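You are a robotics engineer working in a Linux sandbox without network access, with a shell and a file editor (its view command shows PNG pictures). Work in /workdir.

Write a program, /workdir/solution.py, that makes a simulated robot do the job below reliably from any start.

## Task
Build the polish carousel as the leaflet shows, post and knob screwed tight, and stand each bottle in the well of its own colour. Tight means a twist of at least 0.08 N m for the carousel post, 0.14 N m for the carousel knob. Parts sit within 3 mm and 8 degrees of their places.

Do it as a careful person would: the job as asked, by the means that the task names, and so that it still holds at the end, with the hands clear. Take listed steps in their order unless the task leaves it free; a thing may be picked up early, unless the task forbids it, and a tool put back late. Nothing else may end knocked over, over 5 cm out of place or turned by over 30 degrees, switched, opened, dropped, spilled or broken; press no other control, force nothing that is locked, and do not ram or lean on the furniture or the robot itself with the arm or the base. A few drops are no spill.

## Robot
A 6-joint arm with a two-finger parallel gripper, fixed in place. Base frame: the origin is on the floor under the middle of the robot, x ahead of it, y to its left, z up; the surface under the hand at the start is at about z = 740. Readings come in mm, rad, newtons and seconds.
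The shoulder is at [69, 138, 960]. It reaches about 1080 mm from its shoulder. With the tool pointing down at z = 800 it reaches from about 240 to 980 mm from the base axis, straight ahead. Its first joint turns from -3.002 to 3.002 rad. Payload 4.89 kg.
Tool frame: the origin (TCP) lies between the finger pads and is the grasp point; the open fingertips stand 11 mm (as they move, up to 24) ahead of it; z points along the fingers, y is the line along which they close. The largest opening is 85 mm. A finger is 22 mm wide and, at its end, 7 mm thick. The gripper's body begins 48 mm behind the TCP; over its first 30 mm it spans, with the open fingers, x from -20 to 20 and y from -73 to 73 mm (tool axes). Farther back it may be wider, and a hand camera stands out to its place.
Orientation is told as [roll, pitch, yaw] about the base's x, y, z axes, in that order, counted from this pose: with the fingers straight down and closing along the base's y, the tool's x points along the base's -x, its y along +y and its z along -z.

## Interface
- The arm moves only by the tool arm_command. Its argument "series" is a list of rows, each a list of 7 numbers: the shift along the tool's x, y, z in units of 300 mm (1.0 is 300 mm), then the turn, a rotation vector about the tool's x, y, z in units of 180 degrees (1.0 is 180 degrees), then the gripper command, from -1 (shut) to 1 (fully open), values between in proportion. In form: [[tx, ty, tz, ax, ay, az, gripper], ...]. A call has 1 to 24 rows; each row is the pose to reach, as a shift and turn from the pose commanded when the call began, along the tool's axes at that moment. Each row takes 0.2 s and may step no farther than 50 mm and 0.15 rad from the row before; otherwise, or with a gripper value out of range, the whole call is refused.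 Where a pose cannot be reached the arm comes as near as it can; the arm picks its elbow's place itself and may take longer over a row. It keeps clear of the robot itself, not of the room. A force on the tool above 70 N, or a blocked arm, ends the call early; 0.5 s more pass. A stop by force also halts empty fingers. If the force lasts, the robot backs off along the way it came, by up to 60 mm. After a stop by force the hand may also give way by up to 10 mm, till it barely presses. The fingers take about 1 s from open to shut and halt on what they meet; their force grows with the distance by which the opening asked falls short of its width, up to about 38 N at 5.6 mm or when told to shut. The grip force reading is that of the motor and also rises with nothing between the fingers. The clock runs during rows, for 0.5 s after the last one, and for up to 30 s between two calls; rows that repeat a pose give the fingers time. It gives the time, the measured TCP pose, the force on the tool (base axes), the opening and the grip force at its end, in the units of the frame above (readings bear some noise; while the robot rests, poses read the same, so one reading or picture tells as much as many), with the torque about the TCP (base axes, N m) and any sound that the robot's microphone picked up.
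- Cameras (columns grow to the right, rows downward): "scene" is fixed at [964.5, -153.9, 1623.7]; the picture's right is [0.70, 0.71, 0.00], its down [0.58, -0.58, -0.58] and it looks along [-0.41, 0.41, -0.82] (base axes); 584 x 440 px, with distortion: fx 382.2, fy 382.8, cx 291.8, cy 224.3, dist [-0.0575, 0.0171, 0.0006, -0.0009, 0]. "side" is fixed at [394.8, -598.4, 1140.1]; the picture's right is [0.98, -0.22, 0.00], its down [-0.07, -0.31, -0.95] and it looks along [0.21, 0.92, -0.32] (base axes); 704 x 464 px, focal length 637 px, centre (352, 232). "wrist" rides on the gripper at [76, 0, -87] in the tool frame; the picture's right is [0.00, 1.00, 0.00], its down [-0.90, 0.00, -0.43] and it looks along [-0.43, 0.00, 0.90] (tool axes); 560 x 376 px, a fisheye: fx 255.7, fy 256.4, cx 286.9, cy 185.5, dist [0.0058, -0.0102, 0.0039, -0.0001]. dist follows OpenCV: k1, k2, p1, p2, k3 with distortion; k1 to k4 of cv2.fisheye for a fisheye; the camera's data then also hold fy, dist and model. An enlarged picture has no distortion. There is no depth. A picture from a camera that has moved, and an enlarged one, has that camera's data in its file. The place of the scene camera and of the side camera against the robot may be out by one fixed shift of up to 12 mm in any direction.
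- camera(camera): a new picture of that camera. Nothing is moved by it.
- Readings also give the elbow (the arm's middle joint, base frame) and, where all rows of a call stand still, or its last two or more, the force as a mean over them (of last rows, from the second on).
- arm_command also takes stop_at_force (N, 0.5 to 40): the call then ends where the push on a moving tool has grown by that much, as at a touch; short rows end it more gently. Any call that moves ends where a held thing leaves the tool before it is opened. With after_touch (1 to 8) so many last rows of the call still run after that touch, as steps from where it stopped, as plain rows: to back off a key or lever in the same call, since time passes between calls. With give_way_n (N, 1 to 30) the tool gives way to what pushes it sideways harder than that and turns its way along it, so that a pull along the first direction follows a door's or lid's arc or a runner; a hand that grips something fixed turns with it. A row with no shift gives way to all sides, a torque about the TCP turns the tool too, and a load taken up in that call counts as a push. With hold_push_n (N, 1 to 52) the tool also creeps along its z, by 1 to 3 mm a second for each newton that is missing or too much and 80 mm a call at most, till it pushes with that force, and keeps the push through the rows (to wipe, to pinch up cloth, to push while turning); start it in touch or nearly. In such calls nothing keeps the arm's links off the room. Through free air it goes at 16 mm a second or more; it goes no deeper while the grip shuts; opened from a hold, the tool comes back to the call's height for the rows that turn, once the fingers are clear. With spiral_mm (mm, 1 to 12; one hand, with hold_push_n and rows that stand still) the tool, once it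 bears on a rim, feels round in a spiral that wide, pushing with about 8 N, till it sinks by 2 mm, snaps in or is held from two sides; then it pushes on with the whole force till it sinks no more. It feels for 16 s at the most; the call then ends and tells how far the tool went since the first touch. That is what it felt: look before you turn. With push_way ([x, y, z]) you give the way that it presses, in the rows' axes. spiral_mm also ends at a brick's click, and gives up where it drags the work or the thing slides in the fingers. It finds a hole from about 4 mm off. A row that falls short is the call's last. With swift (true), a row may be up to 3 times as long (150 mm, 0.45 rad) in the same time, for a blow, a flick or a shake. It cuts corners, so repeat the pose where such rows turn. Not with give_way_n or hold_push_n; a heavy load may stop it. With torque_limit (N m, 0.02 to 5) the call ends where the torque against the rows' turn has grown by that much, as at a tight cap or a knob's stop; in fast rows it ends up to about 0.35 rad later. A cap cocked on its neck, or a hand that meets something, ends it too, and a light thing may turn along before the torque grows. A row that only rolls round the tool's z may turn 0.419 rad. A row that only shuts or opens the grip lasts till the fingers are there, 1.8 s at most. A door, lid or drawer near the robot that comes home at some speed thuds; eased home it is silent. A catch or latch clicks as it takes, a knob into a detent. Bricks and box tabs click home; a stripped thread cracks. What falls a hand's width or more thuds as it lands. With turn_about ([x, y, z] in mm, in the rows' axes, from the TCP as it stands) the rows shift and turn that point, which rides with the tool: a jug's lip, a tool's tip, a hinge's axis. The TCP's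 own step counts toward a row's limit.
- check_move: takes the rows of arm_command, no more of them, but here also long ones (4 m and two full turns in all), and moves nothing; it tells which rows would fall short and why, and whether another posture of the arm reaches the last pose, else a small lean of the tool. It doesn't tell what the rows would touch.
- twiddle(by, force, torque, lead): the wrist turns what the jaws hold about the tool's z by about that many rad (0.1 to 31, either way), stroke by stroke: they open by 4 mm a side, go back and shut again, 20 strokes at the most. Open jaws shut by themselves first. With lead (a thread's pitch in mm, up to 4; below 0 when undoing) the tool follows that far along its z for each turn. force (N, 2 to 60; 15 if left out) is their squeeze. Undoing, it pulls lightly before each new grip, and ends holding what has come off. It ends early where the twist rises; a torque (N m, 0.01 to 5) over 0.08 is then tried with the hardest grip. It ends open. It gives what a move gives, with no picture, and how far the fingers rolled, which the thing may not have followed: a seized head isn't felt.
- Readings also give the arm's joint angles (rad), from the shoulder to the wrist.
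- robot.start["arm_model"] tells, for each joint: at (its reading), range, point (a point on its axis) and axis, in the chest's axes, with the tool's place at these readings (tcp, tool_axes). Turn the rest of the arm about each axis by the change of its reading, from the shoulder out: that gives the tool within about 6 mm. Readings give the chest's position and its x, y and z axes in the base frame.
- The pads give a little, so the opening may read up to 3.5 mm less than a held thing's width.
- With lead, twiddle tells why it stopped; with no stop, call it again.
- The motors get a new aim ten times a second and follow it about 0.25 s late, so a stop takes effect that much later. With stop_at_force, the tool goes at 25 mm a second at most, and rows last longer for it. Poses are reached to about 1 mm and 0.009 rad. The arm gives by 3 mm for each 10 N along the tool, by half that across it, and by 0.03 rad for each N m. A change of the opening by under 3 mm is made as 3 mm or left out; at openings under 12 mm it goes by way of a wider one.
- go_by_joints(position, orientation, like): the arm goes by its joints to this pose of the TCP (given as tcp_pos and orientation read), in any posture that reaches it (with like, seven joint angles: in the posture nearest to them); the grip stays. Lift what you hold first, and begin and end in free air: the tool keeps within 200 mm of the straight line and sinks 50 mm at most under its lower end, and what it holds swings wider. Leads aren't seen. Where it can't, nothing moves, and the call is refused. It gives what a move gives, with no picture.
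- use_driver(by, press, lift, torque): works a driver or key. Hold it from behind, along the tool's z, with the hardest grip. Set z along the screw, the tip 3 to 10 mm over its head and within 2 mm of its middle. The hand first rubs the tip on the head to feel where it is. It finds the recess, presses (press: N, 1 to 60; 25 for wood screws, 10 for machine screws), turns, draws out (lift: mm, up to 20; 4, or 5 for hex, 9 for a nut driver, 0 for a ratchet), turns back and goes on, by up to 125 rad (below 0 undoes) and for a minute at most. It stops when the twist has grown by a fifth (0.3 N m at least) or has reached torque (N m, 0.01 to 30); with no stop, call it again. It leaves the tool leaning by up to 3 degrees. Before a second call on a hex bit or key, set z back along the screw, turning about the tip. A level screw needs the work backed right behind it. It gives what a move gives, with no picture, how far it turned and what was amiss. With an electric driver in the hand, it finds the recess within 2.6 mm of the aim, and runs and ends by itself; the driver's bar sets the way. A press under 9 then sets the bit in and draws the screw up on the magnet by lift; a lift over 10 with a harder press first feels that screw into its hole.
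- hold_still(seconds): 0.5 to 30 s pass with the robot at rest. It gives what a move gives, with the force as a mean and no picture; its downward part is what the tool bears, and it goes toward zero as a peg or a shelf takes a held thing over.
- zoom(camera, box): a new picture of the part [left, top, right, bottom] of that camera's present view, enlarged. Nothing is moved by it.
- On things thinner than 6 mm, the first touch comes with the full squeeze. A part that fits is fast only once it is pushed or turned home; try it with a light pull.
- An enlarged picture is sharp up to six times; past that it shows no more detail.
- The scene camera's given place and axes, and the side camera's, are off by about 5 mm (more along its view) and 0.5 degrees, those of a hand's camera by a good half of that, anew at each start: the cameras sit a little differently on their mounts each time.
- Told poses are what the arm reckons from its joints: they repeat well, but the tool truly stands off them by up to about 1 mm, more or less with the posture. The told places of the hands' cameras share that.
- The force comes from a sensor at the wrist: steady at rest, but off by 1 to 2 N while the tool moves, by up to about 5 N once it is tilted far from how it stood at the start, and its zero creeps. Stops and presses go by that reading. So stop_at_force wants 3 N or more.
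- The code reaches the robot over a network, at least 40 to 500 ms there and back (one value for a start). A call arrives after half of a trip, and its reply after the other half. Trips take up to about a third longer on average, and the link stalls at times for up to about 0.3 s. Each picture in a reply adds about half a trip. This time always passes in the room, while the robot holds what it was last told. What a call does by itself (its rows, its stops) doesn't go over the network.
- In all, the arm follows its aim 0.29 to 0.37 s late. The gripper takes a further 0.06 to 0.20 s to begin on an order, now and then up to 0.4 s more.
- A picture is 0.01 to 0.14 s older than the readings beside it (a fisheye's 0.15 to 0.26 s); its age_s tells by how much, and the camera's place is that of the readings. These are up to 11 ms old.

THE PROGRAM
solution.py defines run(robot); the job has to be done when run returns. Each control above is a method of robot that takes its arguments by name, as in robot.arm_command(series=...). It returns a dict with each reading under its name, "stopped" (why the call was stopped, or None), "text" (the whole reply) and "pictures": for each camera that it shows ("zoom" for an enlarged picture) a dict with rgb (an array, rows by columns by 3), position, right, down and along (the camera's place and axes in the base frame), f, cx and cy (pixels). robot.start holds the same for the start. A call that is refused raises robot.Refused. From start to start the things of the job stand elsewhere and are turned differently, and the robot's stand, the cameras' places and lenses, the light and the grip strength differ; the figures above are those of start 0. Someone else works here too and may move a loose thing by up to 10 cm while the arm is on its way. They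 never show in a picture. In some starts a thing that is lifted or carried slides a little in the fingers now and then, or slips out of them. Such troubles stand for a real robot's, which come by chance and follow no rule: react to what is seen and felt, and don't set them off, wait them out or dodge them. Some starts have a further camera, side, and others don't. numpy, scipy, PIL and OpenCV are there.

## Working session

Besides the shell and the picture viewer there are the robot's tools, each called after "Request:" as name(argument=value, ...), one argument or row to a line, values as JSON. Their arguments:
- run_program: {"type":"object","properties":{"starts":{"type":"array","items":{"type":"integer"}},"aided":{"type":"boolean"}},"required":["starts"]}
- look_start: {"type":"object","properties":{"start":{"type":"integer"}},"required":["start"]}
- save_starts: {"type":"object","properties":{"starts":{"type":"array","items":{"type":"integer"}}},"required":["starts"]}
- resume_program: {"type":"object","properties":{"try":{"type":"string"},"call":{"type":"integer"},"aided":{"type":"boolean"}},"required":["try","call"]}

Start 0 reads:
time: 0.0
tcp_pos: [598.3, 99.5, 1074.5]
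orientation: [0.0, 0.0, 0.0]
contact_force: [0.0, 0.0, 0.0]
ft_torque: [0.0, 0.0, 0.0]
gripper_width: 85.2
grasp_force: 0.0
joint angles: [-0.065, 0.105, 0.0, 1.635, 1.74, 1.571, -0.066]
elbow: [103.9, 3.9, 1383.0]
chest position: [0.0, 0.0, 959.9]
chest axes: [[1.0, 0.0004, 0.0], [-0.0004, 1.0, 0.0], [0.0, 0.0, 1.0]]
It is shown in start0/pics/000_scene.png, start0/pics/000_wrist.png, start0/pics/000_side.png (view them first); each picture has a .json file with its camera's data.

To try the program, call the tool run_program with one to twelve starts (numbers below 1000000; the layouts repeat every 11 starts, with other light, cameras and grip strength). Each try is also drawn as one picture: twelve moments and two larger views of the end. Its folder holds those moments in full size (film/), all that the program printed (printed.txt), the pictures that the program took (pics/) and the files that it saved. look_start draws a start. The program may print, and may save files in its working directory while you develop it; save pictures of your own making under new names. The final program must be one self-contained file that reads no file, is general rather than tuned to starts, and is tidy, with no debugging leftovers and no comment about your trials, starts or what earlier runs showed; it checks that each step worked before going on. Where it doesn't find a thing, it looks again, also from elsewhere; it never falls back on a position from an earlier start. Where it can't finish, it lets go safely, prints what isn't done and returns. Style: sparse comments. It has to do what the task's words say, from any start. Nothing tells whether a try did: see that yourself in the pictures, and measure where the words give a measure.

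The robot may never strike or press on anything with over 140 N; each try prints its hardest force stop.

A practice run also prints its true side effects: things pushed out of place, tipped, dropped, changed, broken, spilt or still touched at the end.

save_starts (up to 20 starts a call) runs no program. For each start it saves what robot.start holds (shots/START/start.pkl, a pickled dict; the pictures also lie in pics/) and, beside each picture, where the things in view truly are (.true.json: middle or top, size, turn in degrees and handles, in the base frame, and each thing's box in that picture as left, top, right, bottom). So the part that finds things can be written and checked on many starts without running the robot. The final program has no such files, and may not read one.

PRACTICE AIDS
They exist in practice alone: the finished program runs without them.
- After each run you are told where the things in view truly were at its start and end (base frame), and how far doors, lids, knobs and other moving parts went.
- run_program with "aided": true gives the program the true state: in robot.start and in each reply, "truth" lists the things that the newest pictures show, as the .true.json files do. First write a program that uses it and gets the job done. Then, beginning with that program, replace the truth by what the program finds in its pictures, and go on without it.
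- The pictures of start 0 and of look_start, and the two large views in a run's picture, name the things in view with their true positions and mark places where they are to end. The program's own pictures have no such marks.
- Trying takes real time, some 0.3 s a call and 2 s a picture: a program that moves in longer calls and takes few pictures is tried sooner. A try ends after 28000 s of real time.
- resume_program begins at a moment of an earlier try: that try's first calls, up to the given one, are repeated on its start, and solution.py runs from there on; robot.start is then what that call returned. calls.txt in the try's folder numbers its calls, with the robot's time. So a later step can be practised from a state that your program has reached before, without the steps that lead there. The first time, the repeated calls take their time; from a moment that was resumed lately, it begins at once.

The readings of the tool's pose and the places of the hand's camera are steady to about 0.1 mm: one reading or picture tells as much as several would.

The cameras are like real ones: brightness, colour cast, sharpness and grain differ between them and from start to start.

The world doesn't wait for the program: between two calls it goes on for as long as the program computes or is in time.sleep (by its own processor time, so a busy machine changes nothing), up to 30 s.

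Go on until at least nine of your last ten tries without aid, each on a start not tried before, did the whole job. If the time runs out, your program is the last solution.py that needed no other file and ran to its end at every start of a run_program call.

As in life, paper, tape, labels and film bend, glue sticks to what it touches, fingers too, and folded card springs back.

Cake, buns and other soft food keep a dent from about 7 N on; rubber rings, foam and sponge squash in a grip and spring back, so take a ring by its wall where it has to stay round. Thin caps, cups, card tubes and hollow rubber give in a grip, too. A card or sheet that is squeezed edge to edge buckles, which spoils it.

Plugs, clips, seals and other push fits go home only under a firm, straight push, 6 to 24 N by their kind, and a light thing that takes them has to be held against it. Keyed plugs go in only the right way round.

```bash
cd /workdir; ls -laR . | head -50; for f in start0/pics/*.json; do echo $f; cat $f; echo; done; nproc; free -g; python3 -c "import cv2, numpy, scipy; print(cv2.__version__, numpy.__version__, scipy.__version__)"
```

```text
.:
total 16
drwxr-xr-x  4 agent agent 4096 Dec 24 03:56 .
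drwxr-xr-x 22 root  root  4096 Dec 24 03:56 ..
drwxr-xr-x  2 agent agent 4096 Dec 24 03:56 pics
drwxr-xr-x  3 agent agent 4096 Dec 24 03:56 start0

./pics:
total 8
drwxr-xr-x 2 agent agent 4096 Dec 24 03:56 .
drwxr-xr-x 4 agent agent 4096 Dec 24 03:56 ..

./start0:
total 12
drwxr-xr-x 3 agent agent 4096 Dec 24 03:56 .
drwxr-xr-x 4 agent agent 4096 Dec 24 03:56 ..
drwxr-xr-x 2 agent agent 4096 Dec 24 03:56 pics

./start0/pics:
total 1172
drwxr-xr-x 2 agent agent   4096 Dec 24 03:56 .
drwxr-xr-x 3 agent agent   4096 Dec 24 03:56 ..
-rw-r--r-- 1 agent agent    272 Jan  1  1970 000_scene.json
-rw-r--r-- 1 agent agent 341408 Jan  1  1970 000_scene.png
-rw-r--r-- 1 agent agent    192 Jan  1  1970 000_side.json
-rw-r--r-- 1 agent agent 536363 Jan  1  1970 000_side.png
-rw-r--r-- 1 agent agent    268 Jan  1  1970 000_wrist.json
-rw-r--r-- 1 agent agent 296654 Jan  1  1970 000_wrist.png
start0/pics/000_scene.json
{"position": [964.5, -153.9, 1623.7], "right": [0.7042, 0.71, 0.0], "down": [0.5803, -0.5755, -0.5762], "along": [-0.4092, 0.4058, -0.8173], "f": 382.2, "cx": 291.8, "cy": 224.3, "fy": 382.8, "dist": [-0.0575, 0.0171, 0.0006, -0.0009, 0], "model": "radial", "age_s": 0.05}
start0/pics/000_side.json
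{"position": [394.8, -598.4, 1140.1], "right": [0.9752, -0.2213, 0.0], "down": [-0.0708, -0.312, -0.9474], "along": [0.2097, 0.9239, -0.32], "f": 637.4, "cx": 352.0, "cy": 232.0, "age_s": 0.1}
start0/pics/000_wrist.json
{"position": [522.0, 99.7, 1160.6], "right": [-0.0023, 1.0, 0.001], "down": [0.9021, 0.0016, 0.4313], "along": [0.4313, 0.0019, -0.9021], "f": 255.7, "cx": 286.9, "cy": 185.5, "fy": 256.4, "dist": [0.0058, -0.0102, 0.0039, -0.0001], "model": "fisheye", "age_s": 0.217}
2
               total        used        free      shared  buff/cache   available
Mem:               3           0           3           0           0           3
Swap:              0           0           0
4.12.0 2.3.5 1.16.1
```

View /workdir/start0/pics/000_scene.png

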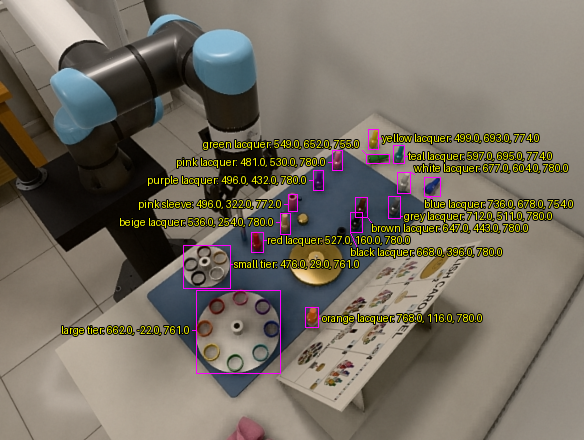

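View /workdir/start0/pics/000_wrist.png

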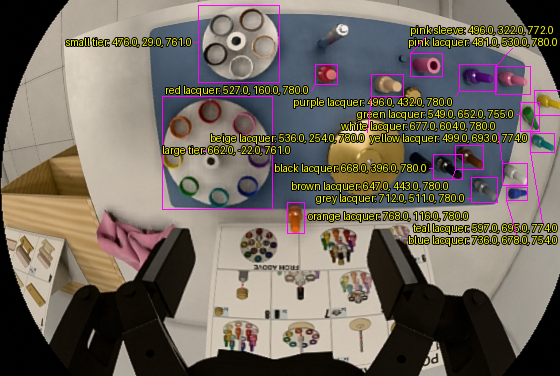

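View /workdir/start0/pics/000_side.png

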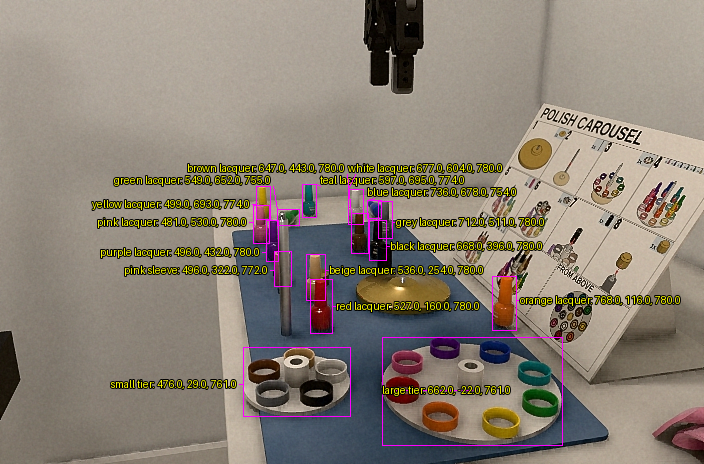

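Request:
save_starts(
  starts=[0,1,2,3,4,5,6,7,8,9,10],
)

```text
shots/0: start.pkl, pics/000_scene.true.json, pics/000_wrist.true.json, pics/000_side.true.json
shots/1: start.pkl, pics/000_scene.true.json, pics/000_wrist.true.json, pics/000_side.true.json
shots/2: start.pkl, pics/000_scene.true.json, pics/000_wrist.true.json, pics/000_side.true.json
shots/3: start.pkl, pics/000_scene.true.json, pics/000_wrist.true.json, pics/000_side.true.json
shots/4: start.pkl, pics/000_scene.true.json, pics/000_wrist.true.json, pics/000_side.true.json
shots/5: start.pkl, pics/000_scene.true.json, pics/000_wrist.true.json, pics/000_side.true.json
shots/6: start.pkl, pics/000_scene.true.json, pics/000_wrist.true.json, pics/000_side.true.json
shots/7: start.pkl, pics/000_scene.true.json, pics/000_wrist.true.json, pics/000_side.true.json
shots/8: start.pkl, pics/000_scene.true.json, pics/000_wrist.true.json, pics/000_side.true.json
shots/9: start.pkl, pics/000_scene.true.json, pics/000_wrist.true.json, pics/000_side.true.json
shots/10: start.pkl, pics/000_scene.true.json, pics/000_wrist.true.json, pics/000_side.true.json
```

```bash
cd /workdir; ls -R shots/0; cat shots/0/pics/000_scene.true.json; echo; python3 -c "
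import pickle
s=pickle.load(open('shots/0/start.pkl','rb'))
for k,v in s.items():
    if k=='pictures':
        for c,p in v.items(): print(c,{a:(b if a!='rgb' else b.shape) for a,b in p.items()})
    else: print(k,repr(v))
"
```

```text
shots/0:
pics
start.pkl

shots/0/pics:
000_scene.json
000_scene.png
000_scene.true.json
000_side.json
000_side.png
000_side.true.json
000_wrist.json
000_wrist.png
000_wrist.true.json
{"time_s": 0.0, "things": [{"name": "red lacquer", "centre": [527.0, 160.0, 780.0], "size": [29.0, 29.0, 69.0], "yaw": -127.0, "tilt": 0, "foot_top_z": [746.0, 815.0], "box": [251, 232, 263, 252]}, {"name": "orange lacquer", "centre": [768.0, 116.0, 780.0], "size": [29.0, 29.0, 69.0], "yaw": -93.0, "tilt": 0, "foot_top_z": [746.0, 815.0], "box": [305, 307, 318, 327]}, {"name": "yellow lacquer", "centre": [499.0, 693.0, 774.0], "size": [29.0, 29.0, 69.0], "yaw": -91.0, "tilt": 0, "foot_top_z": [740.0, 809.0], "box": [368, 129, 378, 149]}, {"name": "green lacquer", "centre": [549.0, 652.0, 755.0], "size": [29.0, 29.0, 69.0], "yaw": 150.0, "tilt": 90, "foot_top_z": [739.0, 770.0], "box": [366, 154, 389, 163]}, {"name": "teal lacquer", "centre": [597.0, 695.0, 774.0], "size": [29.0, 29.0, 69.0], "yaw": 25.0, "tilt": 0, "foot_top_z": [740.0, 809.0], "box": [393, 145, 404, 163]}, {"name": "blue lacquer", "centre": [736.0, 678.0, 754.0], "size": [29.0, 29.0, 69.0], "yaw": 1.0, "tilt": 90, "foot_top_z": [734.0, 774.0], "box": [424, 177, 440, 196]}, {"name": "purple lacquer", "centre": [496.0, 432.0, 780.0], "size": [29.0, 29.0, 69.0], "yaw": 66.0, "tilt": 0, "foot_top_z": [746.0, 815.0], "box": [313, 170, 323, 190]}, {"name": "pink lacquer", "centre": [481.0, 530.0, 780.0], "size": [29.0, 29.0, 69.0], "yaw": 136.0, "tilt": 0, "foot_top_z": [746.0, 815.0], "box": [332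, 150, 342, 170]}, {"name": "large tier", "centre": [662.0, -22.0, 761.0], "size": [195.0, 195.0, 30.0], "yaw": -90.0, "tilt": 0, "foot_top_z": [746.0, 776.0], "box": [196, 290, 280, 373]}, {"name": "white lacquer", "centre": [677.0, 604.0, 780.0], "size": [29.0, 29.0, 69.0], "yaw": -97.0, "tilt": 0, "foot_top_z": [746.0, 815.0], "box": [397, 172, 410, 193]}, {"name": "beige lacquer", "centre": [536.0, 254.0, 780.0], "size": [29.0, 29.0, 69.0], "yaw": 100.0, "tilt": 0, "foot_top_z": [746.0, 815.0], "box": [280, 213, 290, 234]}, {"name": "brown lacquer", "centre": [647.0, 443.0, 780.0], "size": [29.0, 29.0, 69.0], "yaw": -91.0, "tilt": 0, "foot_top_z": [746.0, 815.0], "box": [355, 197, 367, 217]}, {"name": "grey lacquer", "centre": [712.0, 511.0, 780.0], "size": [29.0, 29.0, 69.0], "yaw": -11.0, "tilt": 0, "foot_top_z": [746.0, 815.0], "box": [388, 196, 400, 218]}, {"name": "black lacquer", "centre": [668.0, 396.0, 780.0], "size": [29.0, 29.0, 69.0], "yaw": -7.0, "tilt": 0, "foot_top_z": [746.0, 815.0], "box": [350, 212, 362, 232]}, {"name": "small tier", "centre": [476.0, 29.0, 761.0], "size": [119.0, 119.0, 30.0], "yaw": 96.0, "tilt": 0, "foot_top_z": [746.0, 776.0], "box": [183, 245, 230, 288]}, {"name": "pink sleeve", "centre": [496.0, 322.0, 772.0], "size": [24.0, 24.0, 52.0], "yaw": 77.0, "tilt": 0, "foot_top_z": [746.0, 798.0], "box": [288, 194, 297, 211]}]}
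stopped None
text 'time: 0.0\ntcp_pos: [598.3, 99.5, 1074.5]\norientation: [0.0, 0.0, 0.0]\ncontact_force: [0.0, 0.0, 0.0]\nft_torque: [0.0, 0.0, 0.0]\ngripper_width: 85.2\ngrasp_force: 0.0\njoint angles: [-0.065, 0.105, 0.0, 1.635, 1.74, 1.571, -0.066]\nelbow: [103.9, 3.9, 1383.0]\nchest position: [0.0, 0.0, 959.9]\nchest axes: [[1.0, 0.0004, 0.0], [-0.0004, 1.0, 0.0], [0.0, 0.0, 1.0]]'
time 0.0
tcp_pos [598.3, 99.5, 1074.5]
orientation [0.0, 0.0, 0.0]
contact_force [0.0, 0.0, 0.0]
ft_torque [0.0, 0.0, 0.0]
gripper_width 85.2
grasp_force 0.0
joint angles [-0.065, 0.105, 0.0, 1.635, 1.74, 1.571, -0.066]
elbow [103.9, 3.9, 1383.0]
chest position [0.0, 0.0, 959.9]
chest axes [[1.0, 0.0004, 0.0], [-0.0004, 1.0, 0.0], [0.0, 0.0, 1.0]]
scene {'position': array([ 964.5, -153.9, 1623.7]), 'right': array([0.7042, 0.71  , 0.    ]), 'down': array([ 0.5803, -0.5755, -0.5762]), 'along': array([-0.4092,  0.4058, -0.8173]), 'f': 382.2, 'cx': 291.8, 'cy': 224.3, 'fy': 382.8, 'dist': array([-0.0575,  0.0171,  0.0006, -0.0009,  0.    ]), 'model': 'radial', 'age_s': 0.05, 'rgb': (440, 584, 3)}
wrist {'position': array([ 522. ,   99.7, 1160.6]), 'right': array([-0.0023,  1.    ,  0.001 ]), 'down': array([0.9021, 0.0016, 0.4313]), 'along': array([ 0.4313,  0.0019, -0.9021]), 'f': 255.7, 'cx': 286.9, 'cy': 185.5, 'fy': 256.4, 'dist': array([ 0.0058, -0.0102,  0.0039, -0.0001]), 'model': 'fisheye', 'age_s': 0.217, 'rgb': (376, 560, 3)}
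side {'position': array([ 394.8, -598.4, 1140.1]), 'right': array([ 0.9752, -0.2213,  0.    ]), 'down': array([-0.0708, -0.312 , -0.9474]), 'along': array([ 0.2097,  0.9239, -0.32  ]), 'f': 637.4, 'cx': 352.0, 'cy': 232.0, 'age_s': 0.1, 'rgb': (464, 704, 3)}
arm_model {'at': [-0.0651, 0.10402, 0.0, 1.63607, 1.74044, 1.5701, -0.06545], 'range': [[-2.96706, 2.96706], [-1.65806, 1.95477], [0.0, 0.0], [0.03491, 2.86234], [-1.15192, 4.76475], [-2.96706, 2.96706], [-3.05433, 3.05433]], 'point': [[60.0, 0.0, 0.0], [69.0, 137.7, 0.0], [69.0, 137.7, 0.0], [104.5, 4.1, 422.7], [490.1, -21.0, 356.6], [498.3, 105.7, 356.6], [598.2, 99.3, 256.7]], 'axis': [[0.0, 0.0, 1.0], [0.0651, 0.9979, 0.0], [0.0, 0.0, 0.0], [0.0651, 0.9979, 0.0], [-0.0651, -0.9979, 0.0], [-0.9979, 0.0651, -0.0003], [0.0004, 0.0006, -1.0]], 'slides': [False, False, False, False, False, False, False], 'tcp': [598.2, 99.3, 114.6], 'tool_axes': [[-1.0, -0.0004, -0.0004], [-0.0004, 1.0, 0.0006], [0.0004, 0.0006, -1.0]]}
```

```bash
cd /workdir; python3 -c "
import json,pickle,numpy as np
from PIL import Image
for s in range(11):
    st=pickle.load(open(f'shots/{s}/start.pkl','rb'))
    print('START',s,st['tcp_pos'],st['orientation'],st['chest position'],st['chest axes'][0],list(st['pictures']), [ (p['rgb'].shape,p.get('model'),p['f'],p['position']) for p in st['pictures'].values()])
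    T={}
    for c in ['scene','wrist','side']:
        try:
            for t in json.load(open(f'shots/{s}/pics/000_{c}.true.json'))['things']: T[t['name']]=t
        except Exception as e: print(e)
    for n,t in T.items():
        if 'lacquer' not in n or t['tilt']>1: print('  ',n,t['centre'],t['size'],t['yaw'],t['tilt'],t['foot_top_z'])
    P=np.array([t['centre'] for n,t in T.items() if 'lacq' in n]); print('  bottles',len(P),P.min(0),P.max(0))
for c in ['scene','wrist','side']:
    ims=[Image.open(f'shots/{s}/pics/000_{c}.png').resize((584,420)) for s in range(11)]
    W=Image.new('RGB',(584*3,420*4))
    for i,im in enumerate(ims): W.paste(im,((i%3)*584,(i//3)*420))
    W.save(f'pics/all_{c}.png')
"
```

```text
START 0 [598.3, 99.5, 1074.5] [0.0, 0.0, 0.0] [0.0, 0.0, 959.9] [1.0, 0.0004, 0.0] ['scene', 'wrist', 'side'] [((440, 584, 3), 'radial', 382.2, array([ 964.5, -153.9, 1623.7])), ((376, 560, 3), 'fisheye', 255.7, array([ 522. ,   99.7, 1160.6])), ((464, 704, 3), None, 637.4, array([ 394.8, -598.4, 1140.1]))]
   green lacquer [549.0, 652.0, 755.0] [29.0, 29.0, 69.0] 150.0 90 [739.0, 770.0]
   blue lacquer [736.0, 678.0, 754.0] [29.0, 29.0, 69.0] 1.0 90 [734.0, 774.0]
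   large tier [662.0, -22.0, 761.0] [195.0, 195.0, 30.0] -90.0 0 [746.0, 776.0]
   small tier [476.0, 29.0, 761.0] [119.0, 119.0, 30.0] 96.0 0 [746.0, 776.0]
   pink sleeve [496.0, 322.0, 772.0] [24.0, 24.0, 52.0] 77.0 0 [746.0, 798.0]
  bottles 13 [481. 116. 754.] [768. 695. 780.]
START 1 [138.9, 455.9, 1055.3] [0.0, -0.002, 0.0] [0.2, -0.2, 959.9] [1.0, 0.0, 0.0] ['scene', 'wrist', 'side'] [((440, 584, 3), 'radial', 485.4, array([ 168.9, -199.6, 1514.5])), ((376, 560, 3), 'fisheye', 255.7, array([  62.1,  456.2, 1141.3])), ((464, 704, 3), None, 562.5, array([ 900.9, -248.9, 1143.6]))]
   blue lacquer [469.0, 876.0, 754.0] [29.0, 29.0, 69.0] 0.0 90 [737.0, 771.0]
   large tier [512.0, 178.0, 761.0] [195.0, 195.0, 30.0] -90.0 0 [746.0, 776.0]
   small tier [321.0, 175.0, 761.0] [119.0, 119.0, 30.0] -162.0 0 [746.0, 776.0]
   pink sleeve [339.0, 461.0, 772.0] [24.0, 24.0, 52.0] -179.0 0 [746.0, 798.0]
  bottles 13 [322. 369. 754.] [587. 881. 780.]
START 2 [376.1, 459.0, 1051.2] [0.0, 0.0, 0.002] [-0.0, 0.1, 960.1] [1.0, 0.0004, 0.0] ['scene', 'wrist', 'side'] [((440, 584, 3), 'radial', 421.0, array([ 197.9, -413.8, 1487.6])), ((376, 560, 3), 'fisheye', 255.7, array([ 300.5,  458.7, 1136.8])), ((464, 704, 3), None, 514.7, array([ 845.4, -463.9, 1280.6]))]
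   large tier [562.0, -22.0, 761.0] [195.0, 195.0, 30.0] -90.0 0 [746.0, 776.0]
   small tier [363.0, -67.0, 761.0] [119.0, 119.0, 30.0] 167.0 0 [746.0, 776.0]
   pink sleeve [456.0, 161.0, 772.0] [24.0, 24.0, 52.0] 167.0 0 [746.0, 798.0]
  bottles 13 [335. 346. 774.] [687. 683. 780.]
START 3 [368.5, 421.1, 1071.7] [0.0, 0.0, 0.0] [0.2, 0.1, 960.0] [1.0, 0.0, 0.0] ['scene', 'wrist', 'side'] [((440, 584, 3), 'radial', 459.6, array([  80.7, -316.1, 1389.9])), ((376, 560, 3), 'fisheye', 255.7, array([ 292.3,  420.7, 1157.4])), ((464, 704, 3), None, 637.4, array([  121. , -1180.4,  1389.8]))]
   large tier [562.0, 78.0, 761.0] [195.0, 195.0, 30.0] -90.0 0 [746.0, 776.0]
   small tier [367.0, 52.0, 761.0] [119.0, 119.0, 30.0] -109.0 0 [746.0, 776.0]
   pink sleeve [452.0, 270.0, 772.0] [24.0, 24.0, 52.0] -77.0 0 [746.0, 798.0]
  bottles 13 [350. 413. 774.] [639. 794. 780.]
START 4 [439.4, 230.7, 1001.4] [0.0, 0.0, 0.0] [-0.1, -0.0, 960.0] [1.0, 0.0, 0.0] ['scene', 'wrist', 'side'] [((440, 584, 3), 'radial', 404.0, array([ 898. , -276.8, 1424.6])), ((376, 560, 3), 'fisheye', 255.7, array([ 362.9,  231. , 1087.1])), ((464, 704, 3), None, 637.4, array([ 203.3, -484.2, 1100.6]))]
   teal lacquer [422.0, 775.0, 754.0] [29.0, 29.0, 69.0] 8.0 90 [734.0, 774.0]
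   large tier [612.0, 78.0, 761.0] [195.0, 195.0, 30.0] -90.0 0 [746.0, 776.0]
   small tier [414.0, 79.0, 761.0] [119.0, 119.0, 30.0] 1.0 0 [746.0, 776.0]
   pink sleeve [505.0, 245.0, 772.0] [24.0, 24.0, 52.0] 146.0 0 [746.0, 798.0]
  bottles 13 [392. 304. 754.] [715. 775. 780.]
START 5 [397.3, 222.5, 1059.9] [0.0, -0.002, -0.001] [-0.1, 0.1, 960.1] [1.0, 0.0, 0.0] ['scene', 'wrist', 'side'] [((440, 584, 3), 'radial', 424.7, array([  -6.9,  808.7, 1651.9])), ((376, 560, 3), 'fisheye', 255.7, array([ 320.5,  222.7, 1145.4])), ((464, 704, 3), None, 576.1, array([  22.5, -381.6, 1290.5]))]
   large tier [512.0, 78.0, 761.0] [195.0, 195.0, 30.0] -90.0 0 [746.0, 776.0]
   small tier [314.0, 60.0, 761.0] [119.0, 119.0, 30.0] 58.0 0 [746.0, 776.0]
   pink sleeve [330.0, 358.0, 772.0] [24.0, 24.0, 52.0] 26.0 0 [746.0, 798.0]
  bottles 13 [327. 477. 774.] [575. 775. 780.]
START 6 [270.8, 458.0, 1064.1] [-0.002, 0.0, 0.0] [-0.1, -0.1, 959.9] [1.0, 0.0004, 0.0] ['scene', 'wrist', 'side'] [((440, 584, 3), 'radial', 412.1, array([ 514.2, -370.1, 1505.7])), ((376, 560, 3), 'fisheye', 255.7, array([ 194.5,  457.7, 1149.7])), ((464, 704, 3), None, 637.4, array([ 490.9, -895.3, 1193.6]))]
   large tier [612.0, 28.0, 761.0] [195.0, 195.0, 30.0] -90.0 0 [746.0, 776.0]
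   white lacquer [532.0, 719.0, 755.0] [29.0, 29.0, 69.0] -172.0 90 [734.0, 775.0]
   small tier [446.0, 40.0, 761.0] [119.0, 119.0, 30.0] -90.0 0 [746.0, 776.0]
   pink sleeve [429.0, 315.0, 772.0] [24.0, 24.0, 52.0] 1.0 0 [746.0, 798.0]
  bottles 13 [437. 380. 755.] [675. 728. 780.]
START 7 [258.2, 356.1, 1014.8] [0.0, -0.002, 0.002] [-0.0, 0.0, 959.9] [1.0, 0.0004, 0.0] ['scene', 'wrist', 'side'] [((440, 584, 3), 'radial', 434.5, array([ 288.1, -367. , 1465.2])), ((376, 560, 3), 'fisheye', 255.7, array([ 181.4,  356. , 1100.3])), ((464, 704, 3), None, 637.4, array([ -20.8, -782.1, 1156.6]))]
   large tier [612.0, 28.0, 761.0] [195.0, 195.0, 30.0] -90.0 0 [746.0, 776.0]
   small tier [440.0, 2.0, 761.0] [119.0, 119.0, 30.0] -178.0 0 [746.0, 776.0]
   pink sleeve [441.0, 298.0, 772.0] [24.0, 24.0, 52.0] -120.0 0 [746.0, 798.0]
  bottles 13 [427. 253. 774.] [716. 742. 780.]
START 8 [211.9, 421.8, 1069.8] [0.0, 0.0, 0.0] [0.1, 0.1, 959.9] [1.0, 0.0, 0.0] ['scene', 'wrist', 'side'] [((440, 584, 3), 'radial', 372.4, array([ 799.5,  -99.6, 1626.5])), ((376, 560, 3), 'fisheye', 255.7, array([ 135.4,  421.7, 1155.3])), ((464, 704, 3), None, 609.3, array([  25.9, -361.1, 1083.5]))]
   large tier [562.0, 78.0, 761.0] [195.0, 195.0, 30.0] -90.0 0 [746.0, 776.0]
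   small tier [373.0, 118.0, 761.0] [119.0, 119.0, 30.0] 7.0 0 [746.0, 776.0]
   pink sleeve [390.0, 390.0, 772.0] [24.0, 24.0, 52.0] -90.0 0 [746.0, 798.0]
  bottles 13 [347. 351. 774.] [768. 787. 780.]
START 9 [207.0, 569.6, 1017.4] [0.002, 0.0, 0.0] [-0.2, -0.2, 960.2] [1.0, 0.0, 0.0] ['scene', 'wrist', 'side'] [((440, 584, 3), 'radial', 418.0, array([ 312.4, -298.9, 1561.6])), ((376, 560, 3), 'fisheye', 255.7, array([ 130.7,  569.9, 1103.2])), ((464, 704, 3), None, 637.4, array([ -39.8, -787.6, 1147.6]))]
   large tier [612.0, 28.0, 761.0] [195.0, 195.0, 30.0] -90.0 0 [746.0, 776.0]
   small tier [418.0, -9.0, 761.0] [119.0, 119.0, 30.0] 101.0 0 [746.0, 776.0]
   pink sleeve [444.0, 240.0, 772.0] [24.0, 24.0, 52.0] -179.0 0 [746.0, 798.0]
  bottles 13 [398. 358. 774.] [711. 715. 780.]
START 10 [533.3, 278.1, 1094.8] [0.0, -0.002, 0.0] [0.1, -0.0, 960.1] [1.0, 0.0, 0.0] ['scene', 'wrist', 'side'] [((440, 584, 3), 'radial', 432.9, array([ 171.2,  803.8, 1658. ])), ((376, 560, 3), 'fisheye', 255.7, array([ 456.7,  278.1, 1180.9])), ((464, 704, 3), None, 637.4, array([ 396.5, -509.1, 1152.4]))]
   large tier [712.0, 78.0, 761.0] [195.0, 195.0, 30.0] -90.0 0 [746.0, 776.0]
   small tier [519.0, 62.0, 761.0] [119.0, 119.0, 30.0] -151.0 0 [746.0, 776.0]
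   pink sleeve [533.0, 490.0, 772.0] [24.0, 24.0, 52.0] -147.0 0 [746.0, 798.0]
  bottles 13 [484. 461. 774.] [794. 757. 780.]
```

View /workdir/pics/all_scene.png

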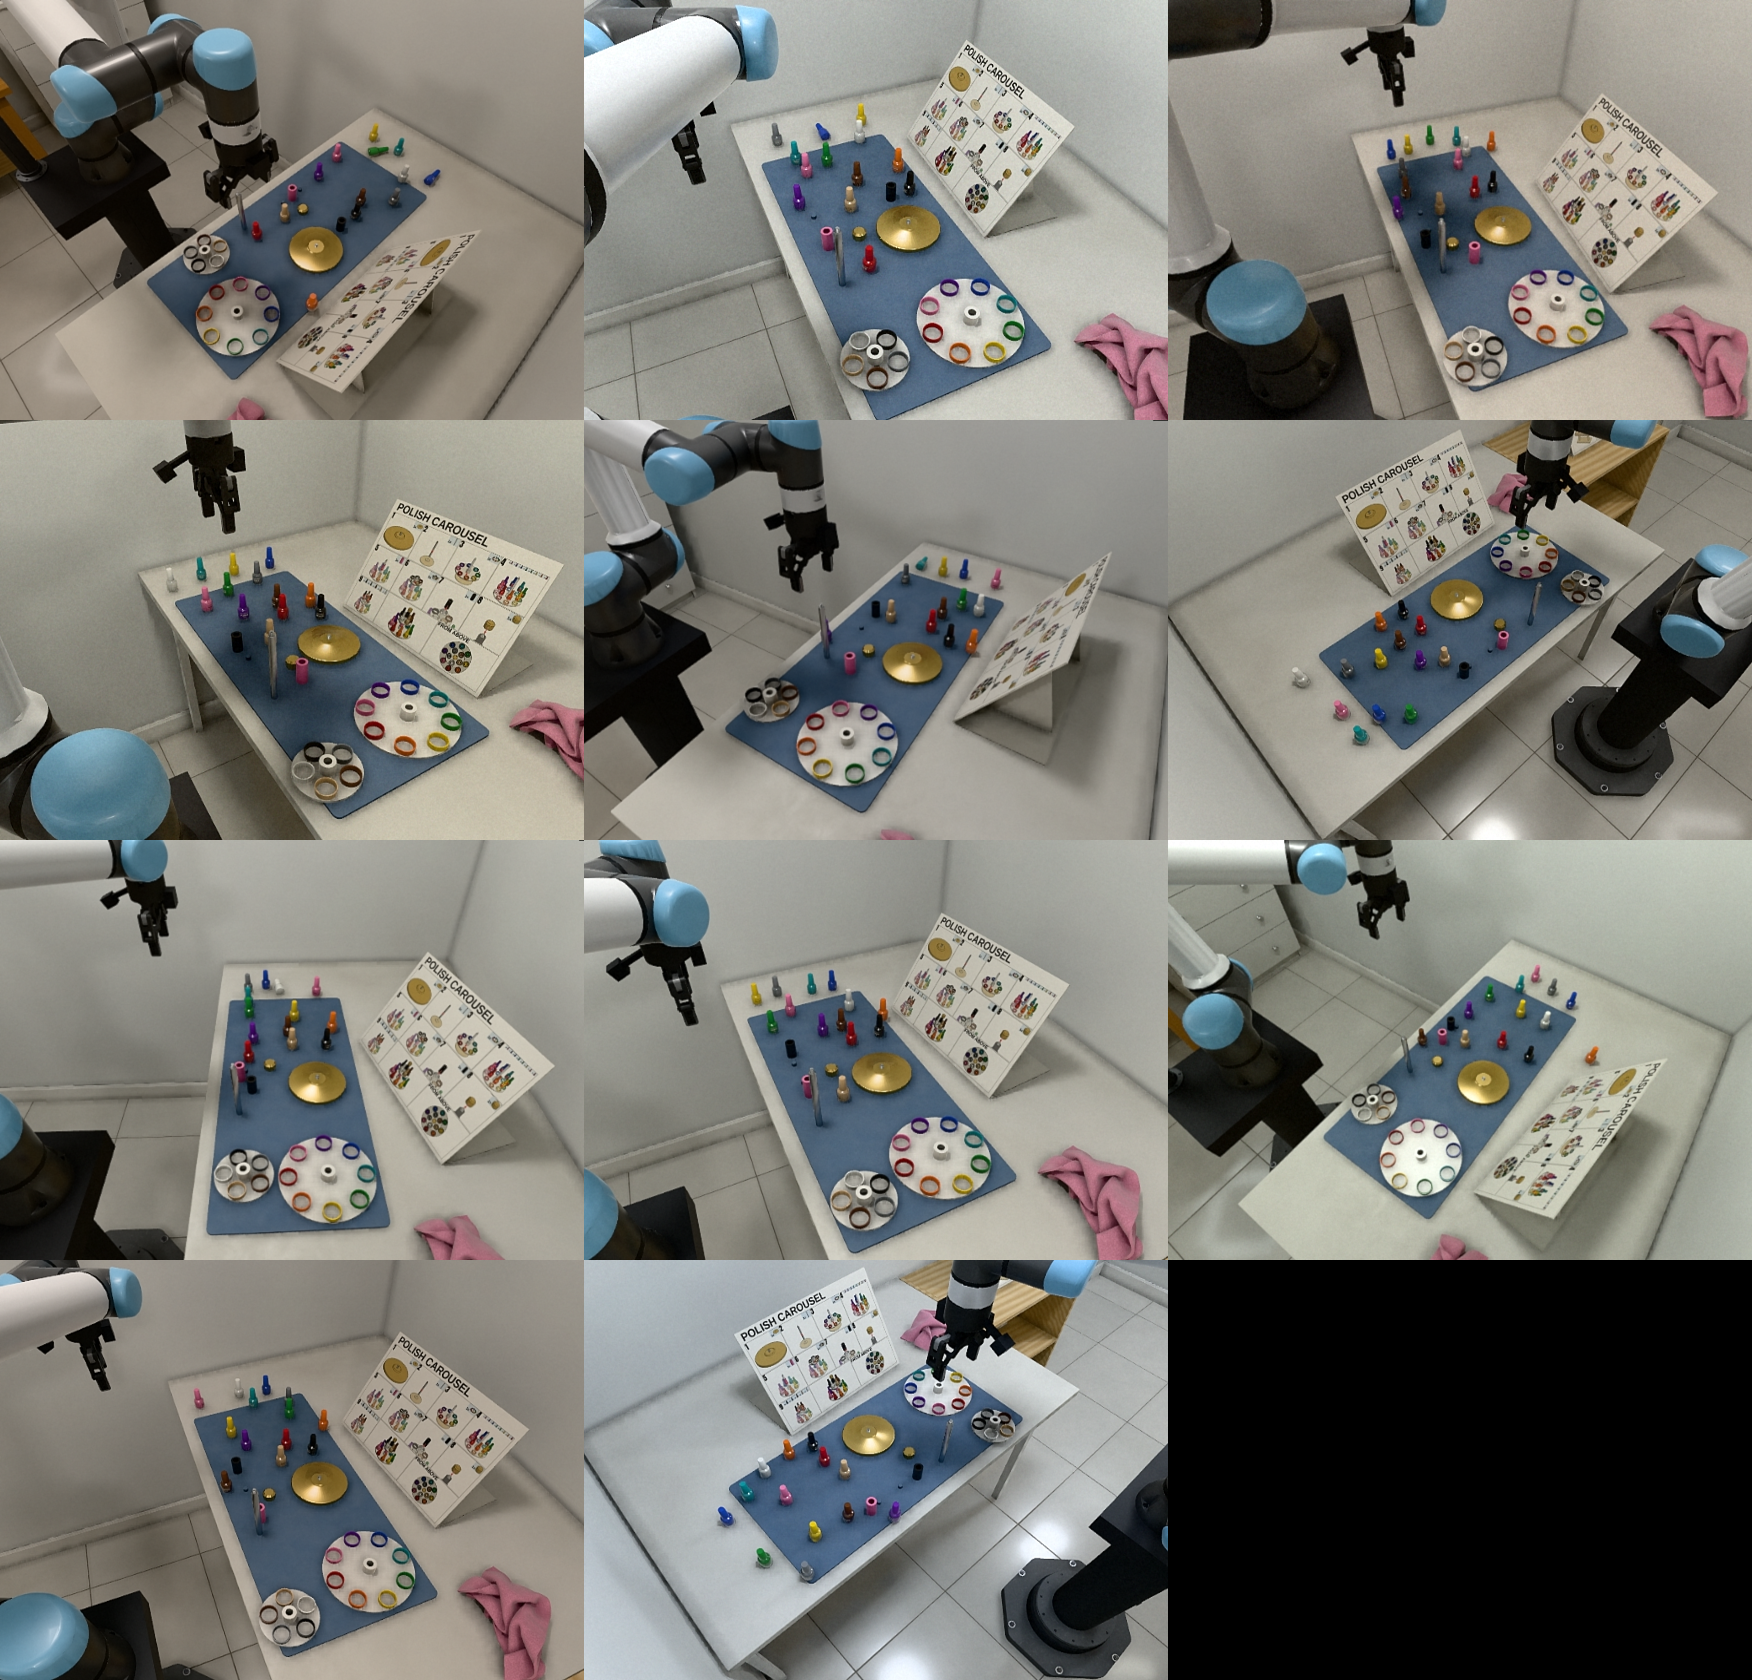

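```bash
cd /workdir; cat > solution.py <<'E'
def run(robot):
    r=robot.zoom(camera='scene',box=[335,75,575,295])
    print({k:(v if k!='rgb' else v.shape) for k,v in r['pictures']['zoom'].items()}); print(r['text'])
    for b in ([370,95,460,170],[440,115,560,205],[345,135,440,225],[410,165,530,280],[215,200,320,300]):
        r=robot.zoom(camera='scene',box=b)
        print({k:(v if k!='rgb' else v.shape) for k,v in r['pictures']['zoom'].items()})
E
```

```text
(no output)
```

Request:
run_program(
  starts=[3],
)

```text
start 3: the program ran to its end; ended at 3 s after 6 calls; force stops 0; side effects: none; picture: runs/002_start3/film.png
truly, at the start (base frame, mm): red lacquer middle [534.0, 492.0, 780.0], turned -132.0 degrees; orange lacquer middle [621.0, 504.0, 780.0], turned 156.0 degrees; yellow lacquer middle [532.0, 773.0, 774.0], turned 110.0 degrees; green lacquer middle [467.0, 665.0, 780.0], turned -82.0 degrees; teal lacquer middle [442.0, 794.0, 774.0], turned -24.0 degrees; blue lacquer middle [639.0, 756.0, 774.0], turned -145.0 degrees; purple lacquer middle [453.0, 543.0, 780.0], turned -16.0 degrees; pink lacquer middle [390.0, 623.0, 780.0], turned 18.0 degrees; large tier middle [562.0, 78.0, 761.0], turned -90.0 degrees; white lacquer middle [350.0, 778.0, 774.0], turned 134.0 degrees; beige lacquer middle [457.0, 413.0, 780.0], turned 131.0 degrees; brown lacquer middle [547.0, 543.0, 780.0], turned -91.0 degrees; grey lacquer middle [562.0, 683.0, 780.0], turned -39.0 degrees; black lacquer middle [612.0, 445.0, 780.0], turned -40.0 degrees; small tier middle [367.0, 52.0, 761.0], turned -109.0 degrees; pink sleeve middle [452.0, 270.0, 772.0], turned -77.0 degrees
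truly, at the end (base frame, mm): red lacquer middle [534.0, 492.0, 780.0], turned -132.0 degrees; orange lacquer middle [621.0, 504.0, 780.0], turned 156.0 degrees; yellow lacquer middle [532.0, 773.0, 774.0], turned 110.0 degrees; green lacquer middle [467.0, 665.0, 780.0], turned -82.0 degrees; teal lacquer middle [442.0, 794.0, 774.0], turned -24.0 degrees; blue lacquer middle [639.0, 756.0, 774.0], turned -145.0 degrees; purple lacquer middle [453.0, 543.0, 780.0], turned -16.0 degrees; pink lacquer middle [390.0, 623.0, 780.0], turned 18.0 degrees; large tier middle [562.0, 78.0, 761.0], turned -90.0 degrees; white lacquer middle [350.0, 778.0, 774.0], turned 134.0 degrees; beige lacquer middle [457.0, 413.0, 780.0], turned 131.0 degrees; brown lacquer middle [547.0, 543.0, 780.0], turned -91.0 degrees; grey lacquer middle [562.0, 683.0, 780.0], turned -39.0 degrees; black lacquer middle [612.0, 445.0, 780.0], turned -40.0 degrees; small tier middle [367.0, 52.0, 761.0], turned -109.0 degrees; pink sleeve middle [452.0, 270.0, 772.0], turned -77.0 degrees
{'position': array([  80.7, -316.1, 1389.9]), 'right': array([ 0.8646, -0.5025,  0.    ]), 'down': array([-0.2984, -0.5134, -0.8046]), 'along': array([ 0.4043,  0.6957, -0.5938]), 'f': 903.4, 'cx': -20.2, 'cy': 301.1, 'age_s': 0.021, 'rgb': (443, 584, 3)}
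1.97 times; it has an f, cx and cy of its own
{'position': array([  80.7, -316.1, 1389.9]), 'right': array([ 0.8646, -0.5025,  0.    ]), 'down': array([-0.2984, -0.5134, -0.8046]), 'along': array([ 0.4043,  0.6957, -0.5938]), 'f': 2663.1, 'cx': -429.4, 'cy': 757.8, 'age_s': 0.036, 'rgb': (443, 584, 3)}
{'position': array([  80.7, -316.1, 1389.9]), 'right': array([ 0.8646, -0.5025,  0.    ]), 'down': array([-0.2984, -0.5134, -0.8046]), 'along': array([ 0.4043,  0.6957, -0.5938]), 'f': 2141.9, 'cx': -695.4, 'cy': 526.9, 'age_s': 0.044, 'rgb': (443, 584, 3)}
{'position': array([  80.7, -316.1, 1389.9]), 'right': array([ 0.8646, -0.5025,  0.    ]), 'down': array([-0.2984, -0.5134, -0.8046]), 'along': array([ 0.4043,  0.6957, -0.5938]), 'f': 2244.1, 'cx': -203.3, 'cy': 439.4, 'age_s': 0.018, 'rgb': (443, 584, 3)}
{'position': array([  80.7, -316.1, 1389.9]), 'right': array([ 0.8646, -0.5025,  0.    ]), 'down': array([-0.2984, -0.5134, -0.8046]), 'along': array([ 0.4043,  0.6957, -0.5938]), 'f': 1743.9, 'cx': -393.2, 'cy': 228.7, 'age_s': 0.026, 'rgb': (443, 584, 3)}
{'position': array([  80.7, -316.1, 1389.9]), 'right': array([ 0.8646, -0.5025,  0.    ]), 'down': array([-0.2984, -0.5134, -0.8046]), 'along': array([ 0.4043,  0.6957, -0.5938]), 'f': 2033.9, 'cx': 399.7, 'cy': 107.6, 'age_s': 0.034, 'rgb': (443, 584, 3)}
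```

```bash
cd /workdir; ls -R runs | head -60; cat runs/002_start3/calls.txt; cat > mont.py <<'E'
import sys
from PIL import Image
def mont(files,out,cols=3,scale=1.0):
    ims=[Image.open(f).convert('RGB') if isinstance(f,str) else Image.fromarray(f) for f in files]
    ims=[i.resize((int(i.width*scale),int(i.height*scale)),Image.LANCZOS) for i in ims]
    w=max(i.width for i in ims);h=max(i.height for i in ims)
    W=Image.new('RGB',(w*cols,h*((len(ims)+cols-1)//cols)))
    for i,im in enumerate(ims): W.paste(im,((i%cols)*w,(i//cols)*h))
    W.save(out)
if __name__=='__main__':
    mont(sys.argv[4:],sys.argv[1],int(sys.argv[2]),float(sys.argv[3]))
E
python3 mont.py pics/m.png 3 1 runs/002_start3/pics/*zoom*.png
```

```text
runs:
002_start3

runs/002_start3:
calls.txt
film
film.png
pics
printed.txt
solution.py

runs/002_start3/film:
00_0s.png
01_0s.png
02_0s.png
03_0s.png
04_0s.png
05_0s.png
06_3s.png
07_3s.png
08_3s.png
09_3s.png
10_3s.png
11_3s.png

runs/002_start3/pics:
000_scene.json
000_scene.png
000_side.json
000_side.png
000_wrist.json
000_wrist.png
001_zoom.json
001_zoom.png
002_zoom.json
002_zoom.png
003_zoom.json
003_zoom.png
004_zoom.json
004_zoom.png
005_zoom.json
005_zoom.png
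006_zoom.json
006_zoom.png
1 0.2 s zoom
2 0.7 s zoom
3 1.1 s zoom
4 1.5 s zoom
5 2.0 s zoom
6 2.4 s zoom
```

View /workdir/pics/m.png

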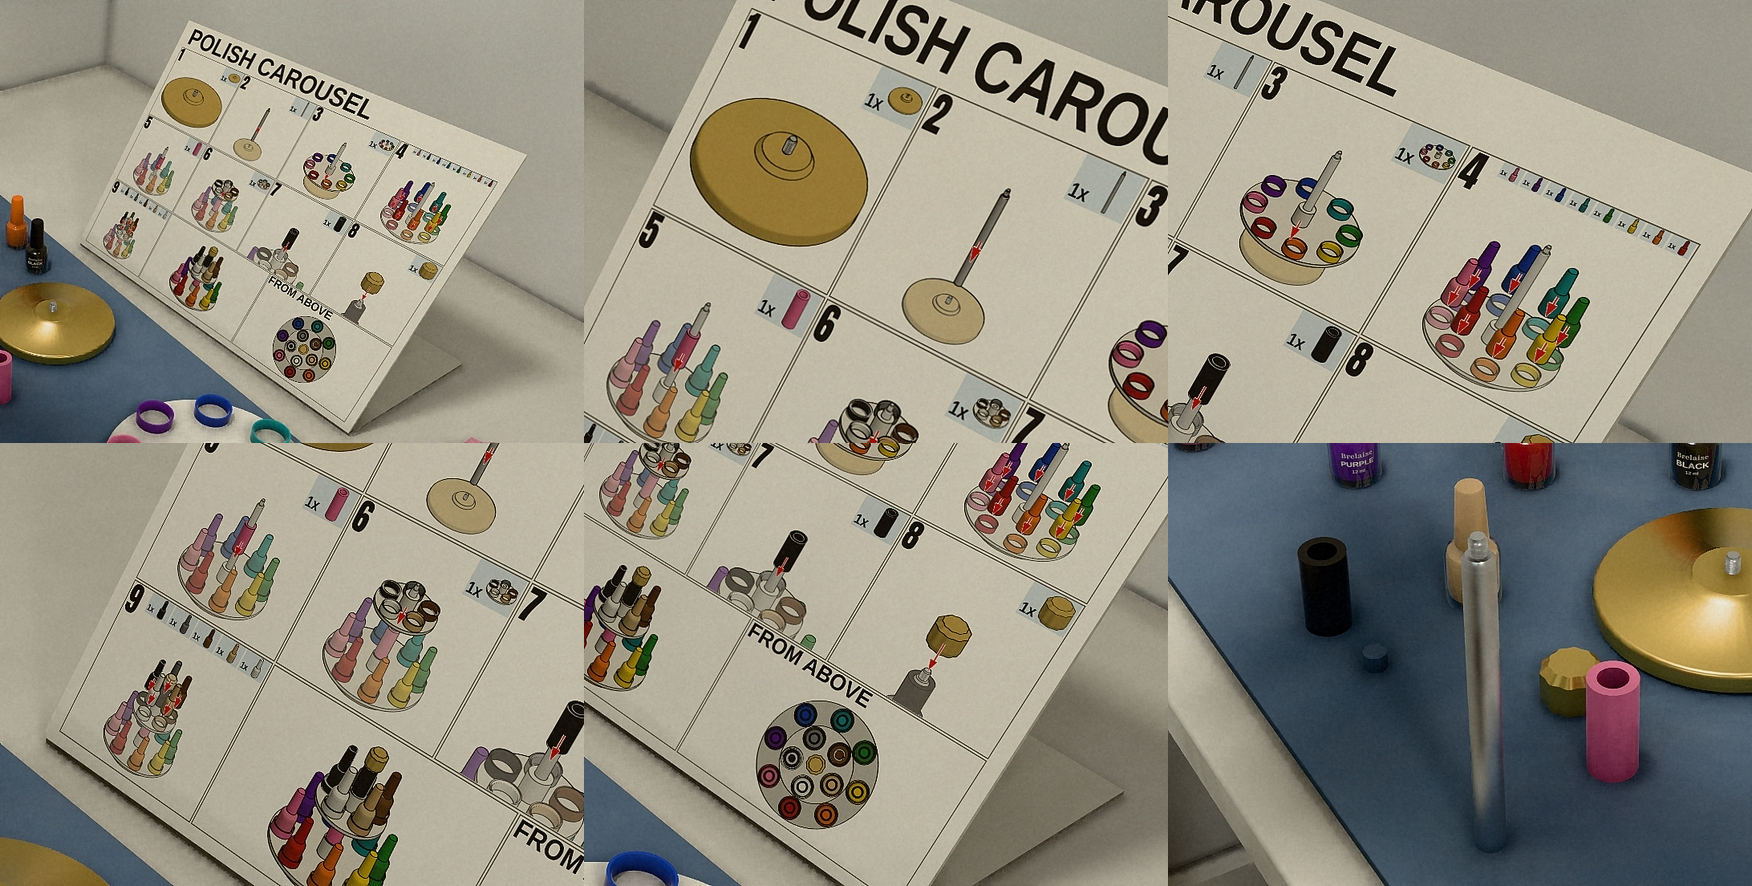

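```bash
cd /workdir; cat > lib0.py <<'E'
import numpy as np, pickle, time
from scipy.spatial.transform import Rotation as Rot
DOWN=np.diag([-1.,1,-1])
def rot(yaw=0,pitch=0):
    return Rot.from_euler('z',yaw).as_matrix()@Rot.from_euler('y',pitch).as_matrix()@DOWN
class Arm:
    def __init__(s,robot):
        s.r=robot; s.last=robot.start; s.sync(); s.g=min(85,s.last['gripper_width']); s.shots=[]
    def meas(s):
        return np.array(s.last['tcp_pos'],float), Rot.from_euler('xyz',s.last['orientation']).as_matrix()@DOWN
    def sync(s): s.p,s.R=s.meas()
    def go(s,p=None,R=None,g=None,step=45,hold=0,**kw):
        p=s.p if p is None else np.array(p,float); R=s.R if R is None else R
        if g is not None: s.g=g
        rv=Rot.from_matrix(s.R.T@R).as_rotvec()
        n=int(max(1,np.ceil(np.linalg.norm(p-s.p)/step),np.ceil(np.linalg.norm(rv)/0.14)))
        poses=[(s.p+(p-s.p)*k/n, s.R@Rot.from_rotvec(rv*k/n).as_matrix()) for k in range(1,n+1)]+[(p,R)]*hold
        while poses:
            ch,poses=poses[:24],poses[24:]
            rows=[[*(s.R.T@(a-s.p)/300),*(Rot.from_matrix(s.R.T@b).as_rotvec()/np.pi),s.g/42.5-1] for a,b in ch]
            s.last=s.r.arm_command(series=[[float(v) for v in r] for r in rows],**kw)
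            s.p,s.R=ch[-1]
            if s.last['stopped']: s.sync(); break
        return s.last
    def shot(s,box=None,cam='wrist'):
        r=s.r.camera(camera=cam) if box is None else s.r.zoom(camera=cam,box=[int(v) for v in box])
        pic=dict(list(r['pictures'].values())[0]); pic['tcp'],pic['R']=s.meas(); s.shots.append(pic); s.lr=r
        return pic
    def px(s,P):
        p,R=s.meas(); q=R.T@(np.array(P,float)-p)-[76,0,-87]
        c=np.array([q[1],-.902*q[0]-.431*q[2],-.431*q[0]+.902*q[2]])
        r=np.hypot(c[0],c[1]); th=np.arctan2(r,c[2])
        return np.array([286.9,185.5])+256*th*c[:2]/max(r,1e-9)
    def zoomat(s,P,half=50):
        u,v=s.px(P); return s.shot([max(0,u-half),max(0,v-half*.67),min(560,u+half),min(376,v+half*.67)])
    def save(s): pickle.dump(s.shots,open('shots.pkl','wb'))
E
cat lib0.py > solution.py; cat >> solution.py <<'E'
def run(robot):
    a=Arm(robot)
    r=a.go([600,600,1000]); print(r['text'],list(r),list(r['pictures']))
    a.shot(); print(a.lr['text'],list(a.lr))
    p=a.shot([0,0,560,376]); print(a.lr['text'],{k:(v if k!='rgb' else v.shape) for k,v in p.items()})
    p=a.shot([140,0,420,188]); print(a.lr['text'],{k:(v if k!='rgb' else v.shape) for k,v in p.items()})
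    a.go([660,604,880]); a.shot(); a.zoomat([677,604,780],70)
    a.go([560,652,880]); a.shot(); a.zoomat([549,652,755],70)
    a.go([560,500,1000]);a.go([660,200,1000]);a.go([660,200,880]); a.shot(); a.zoomat([662,225,760],130)
    a.go([720,-22,900]); a.shot(); a.zoomat([662,-22,760],170)
    a.go([530,20,900]);  a.zoomat([476,29,760],110)
    a.save()
E
```

```text
(no output)
```

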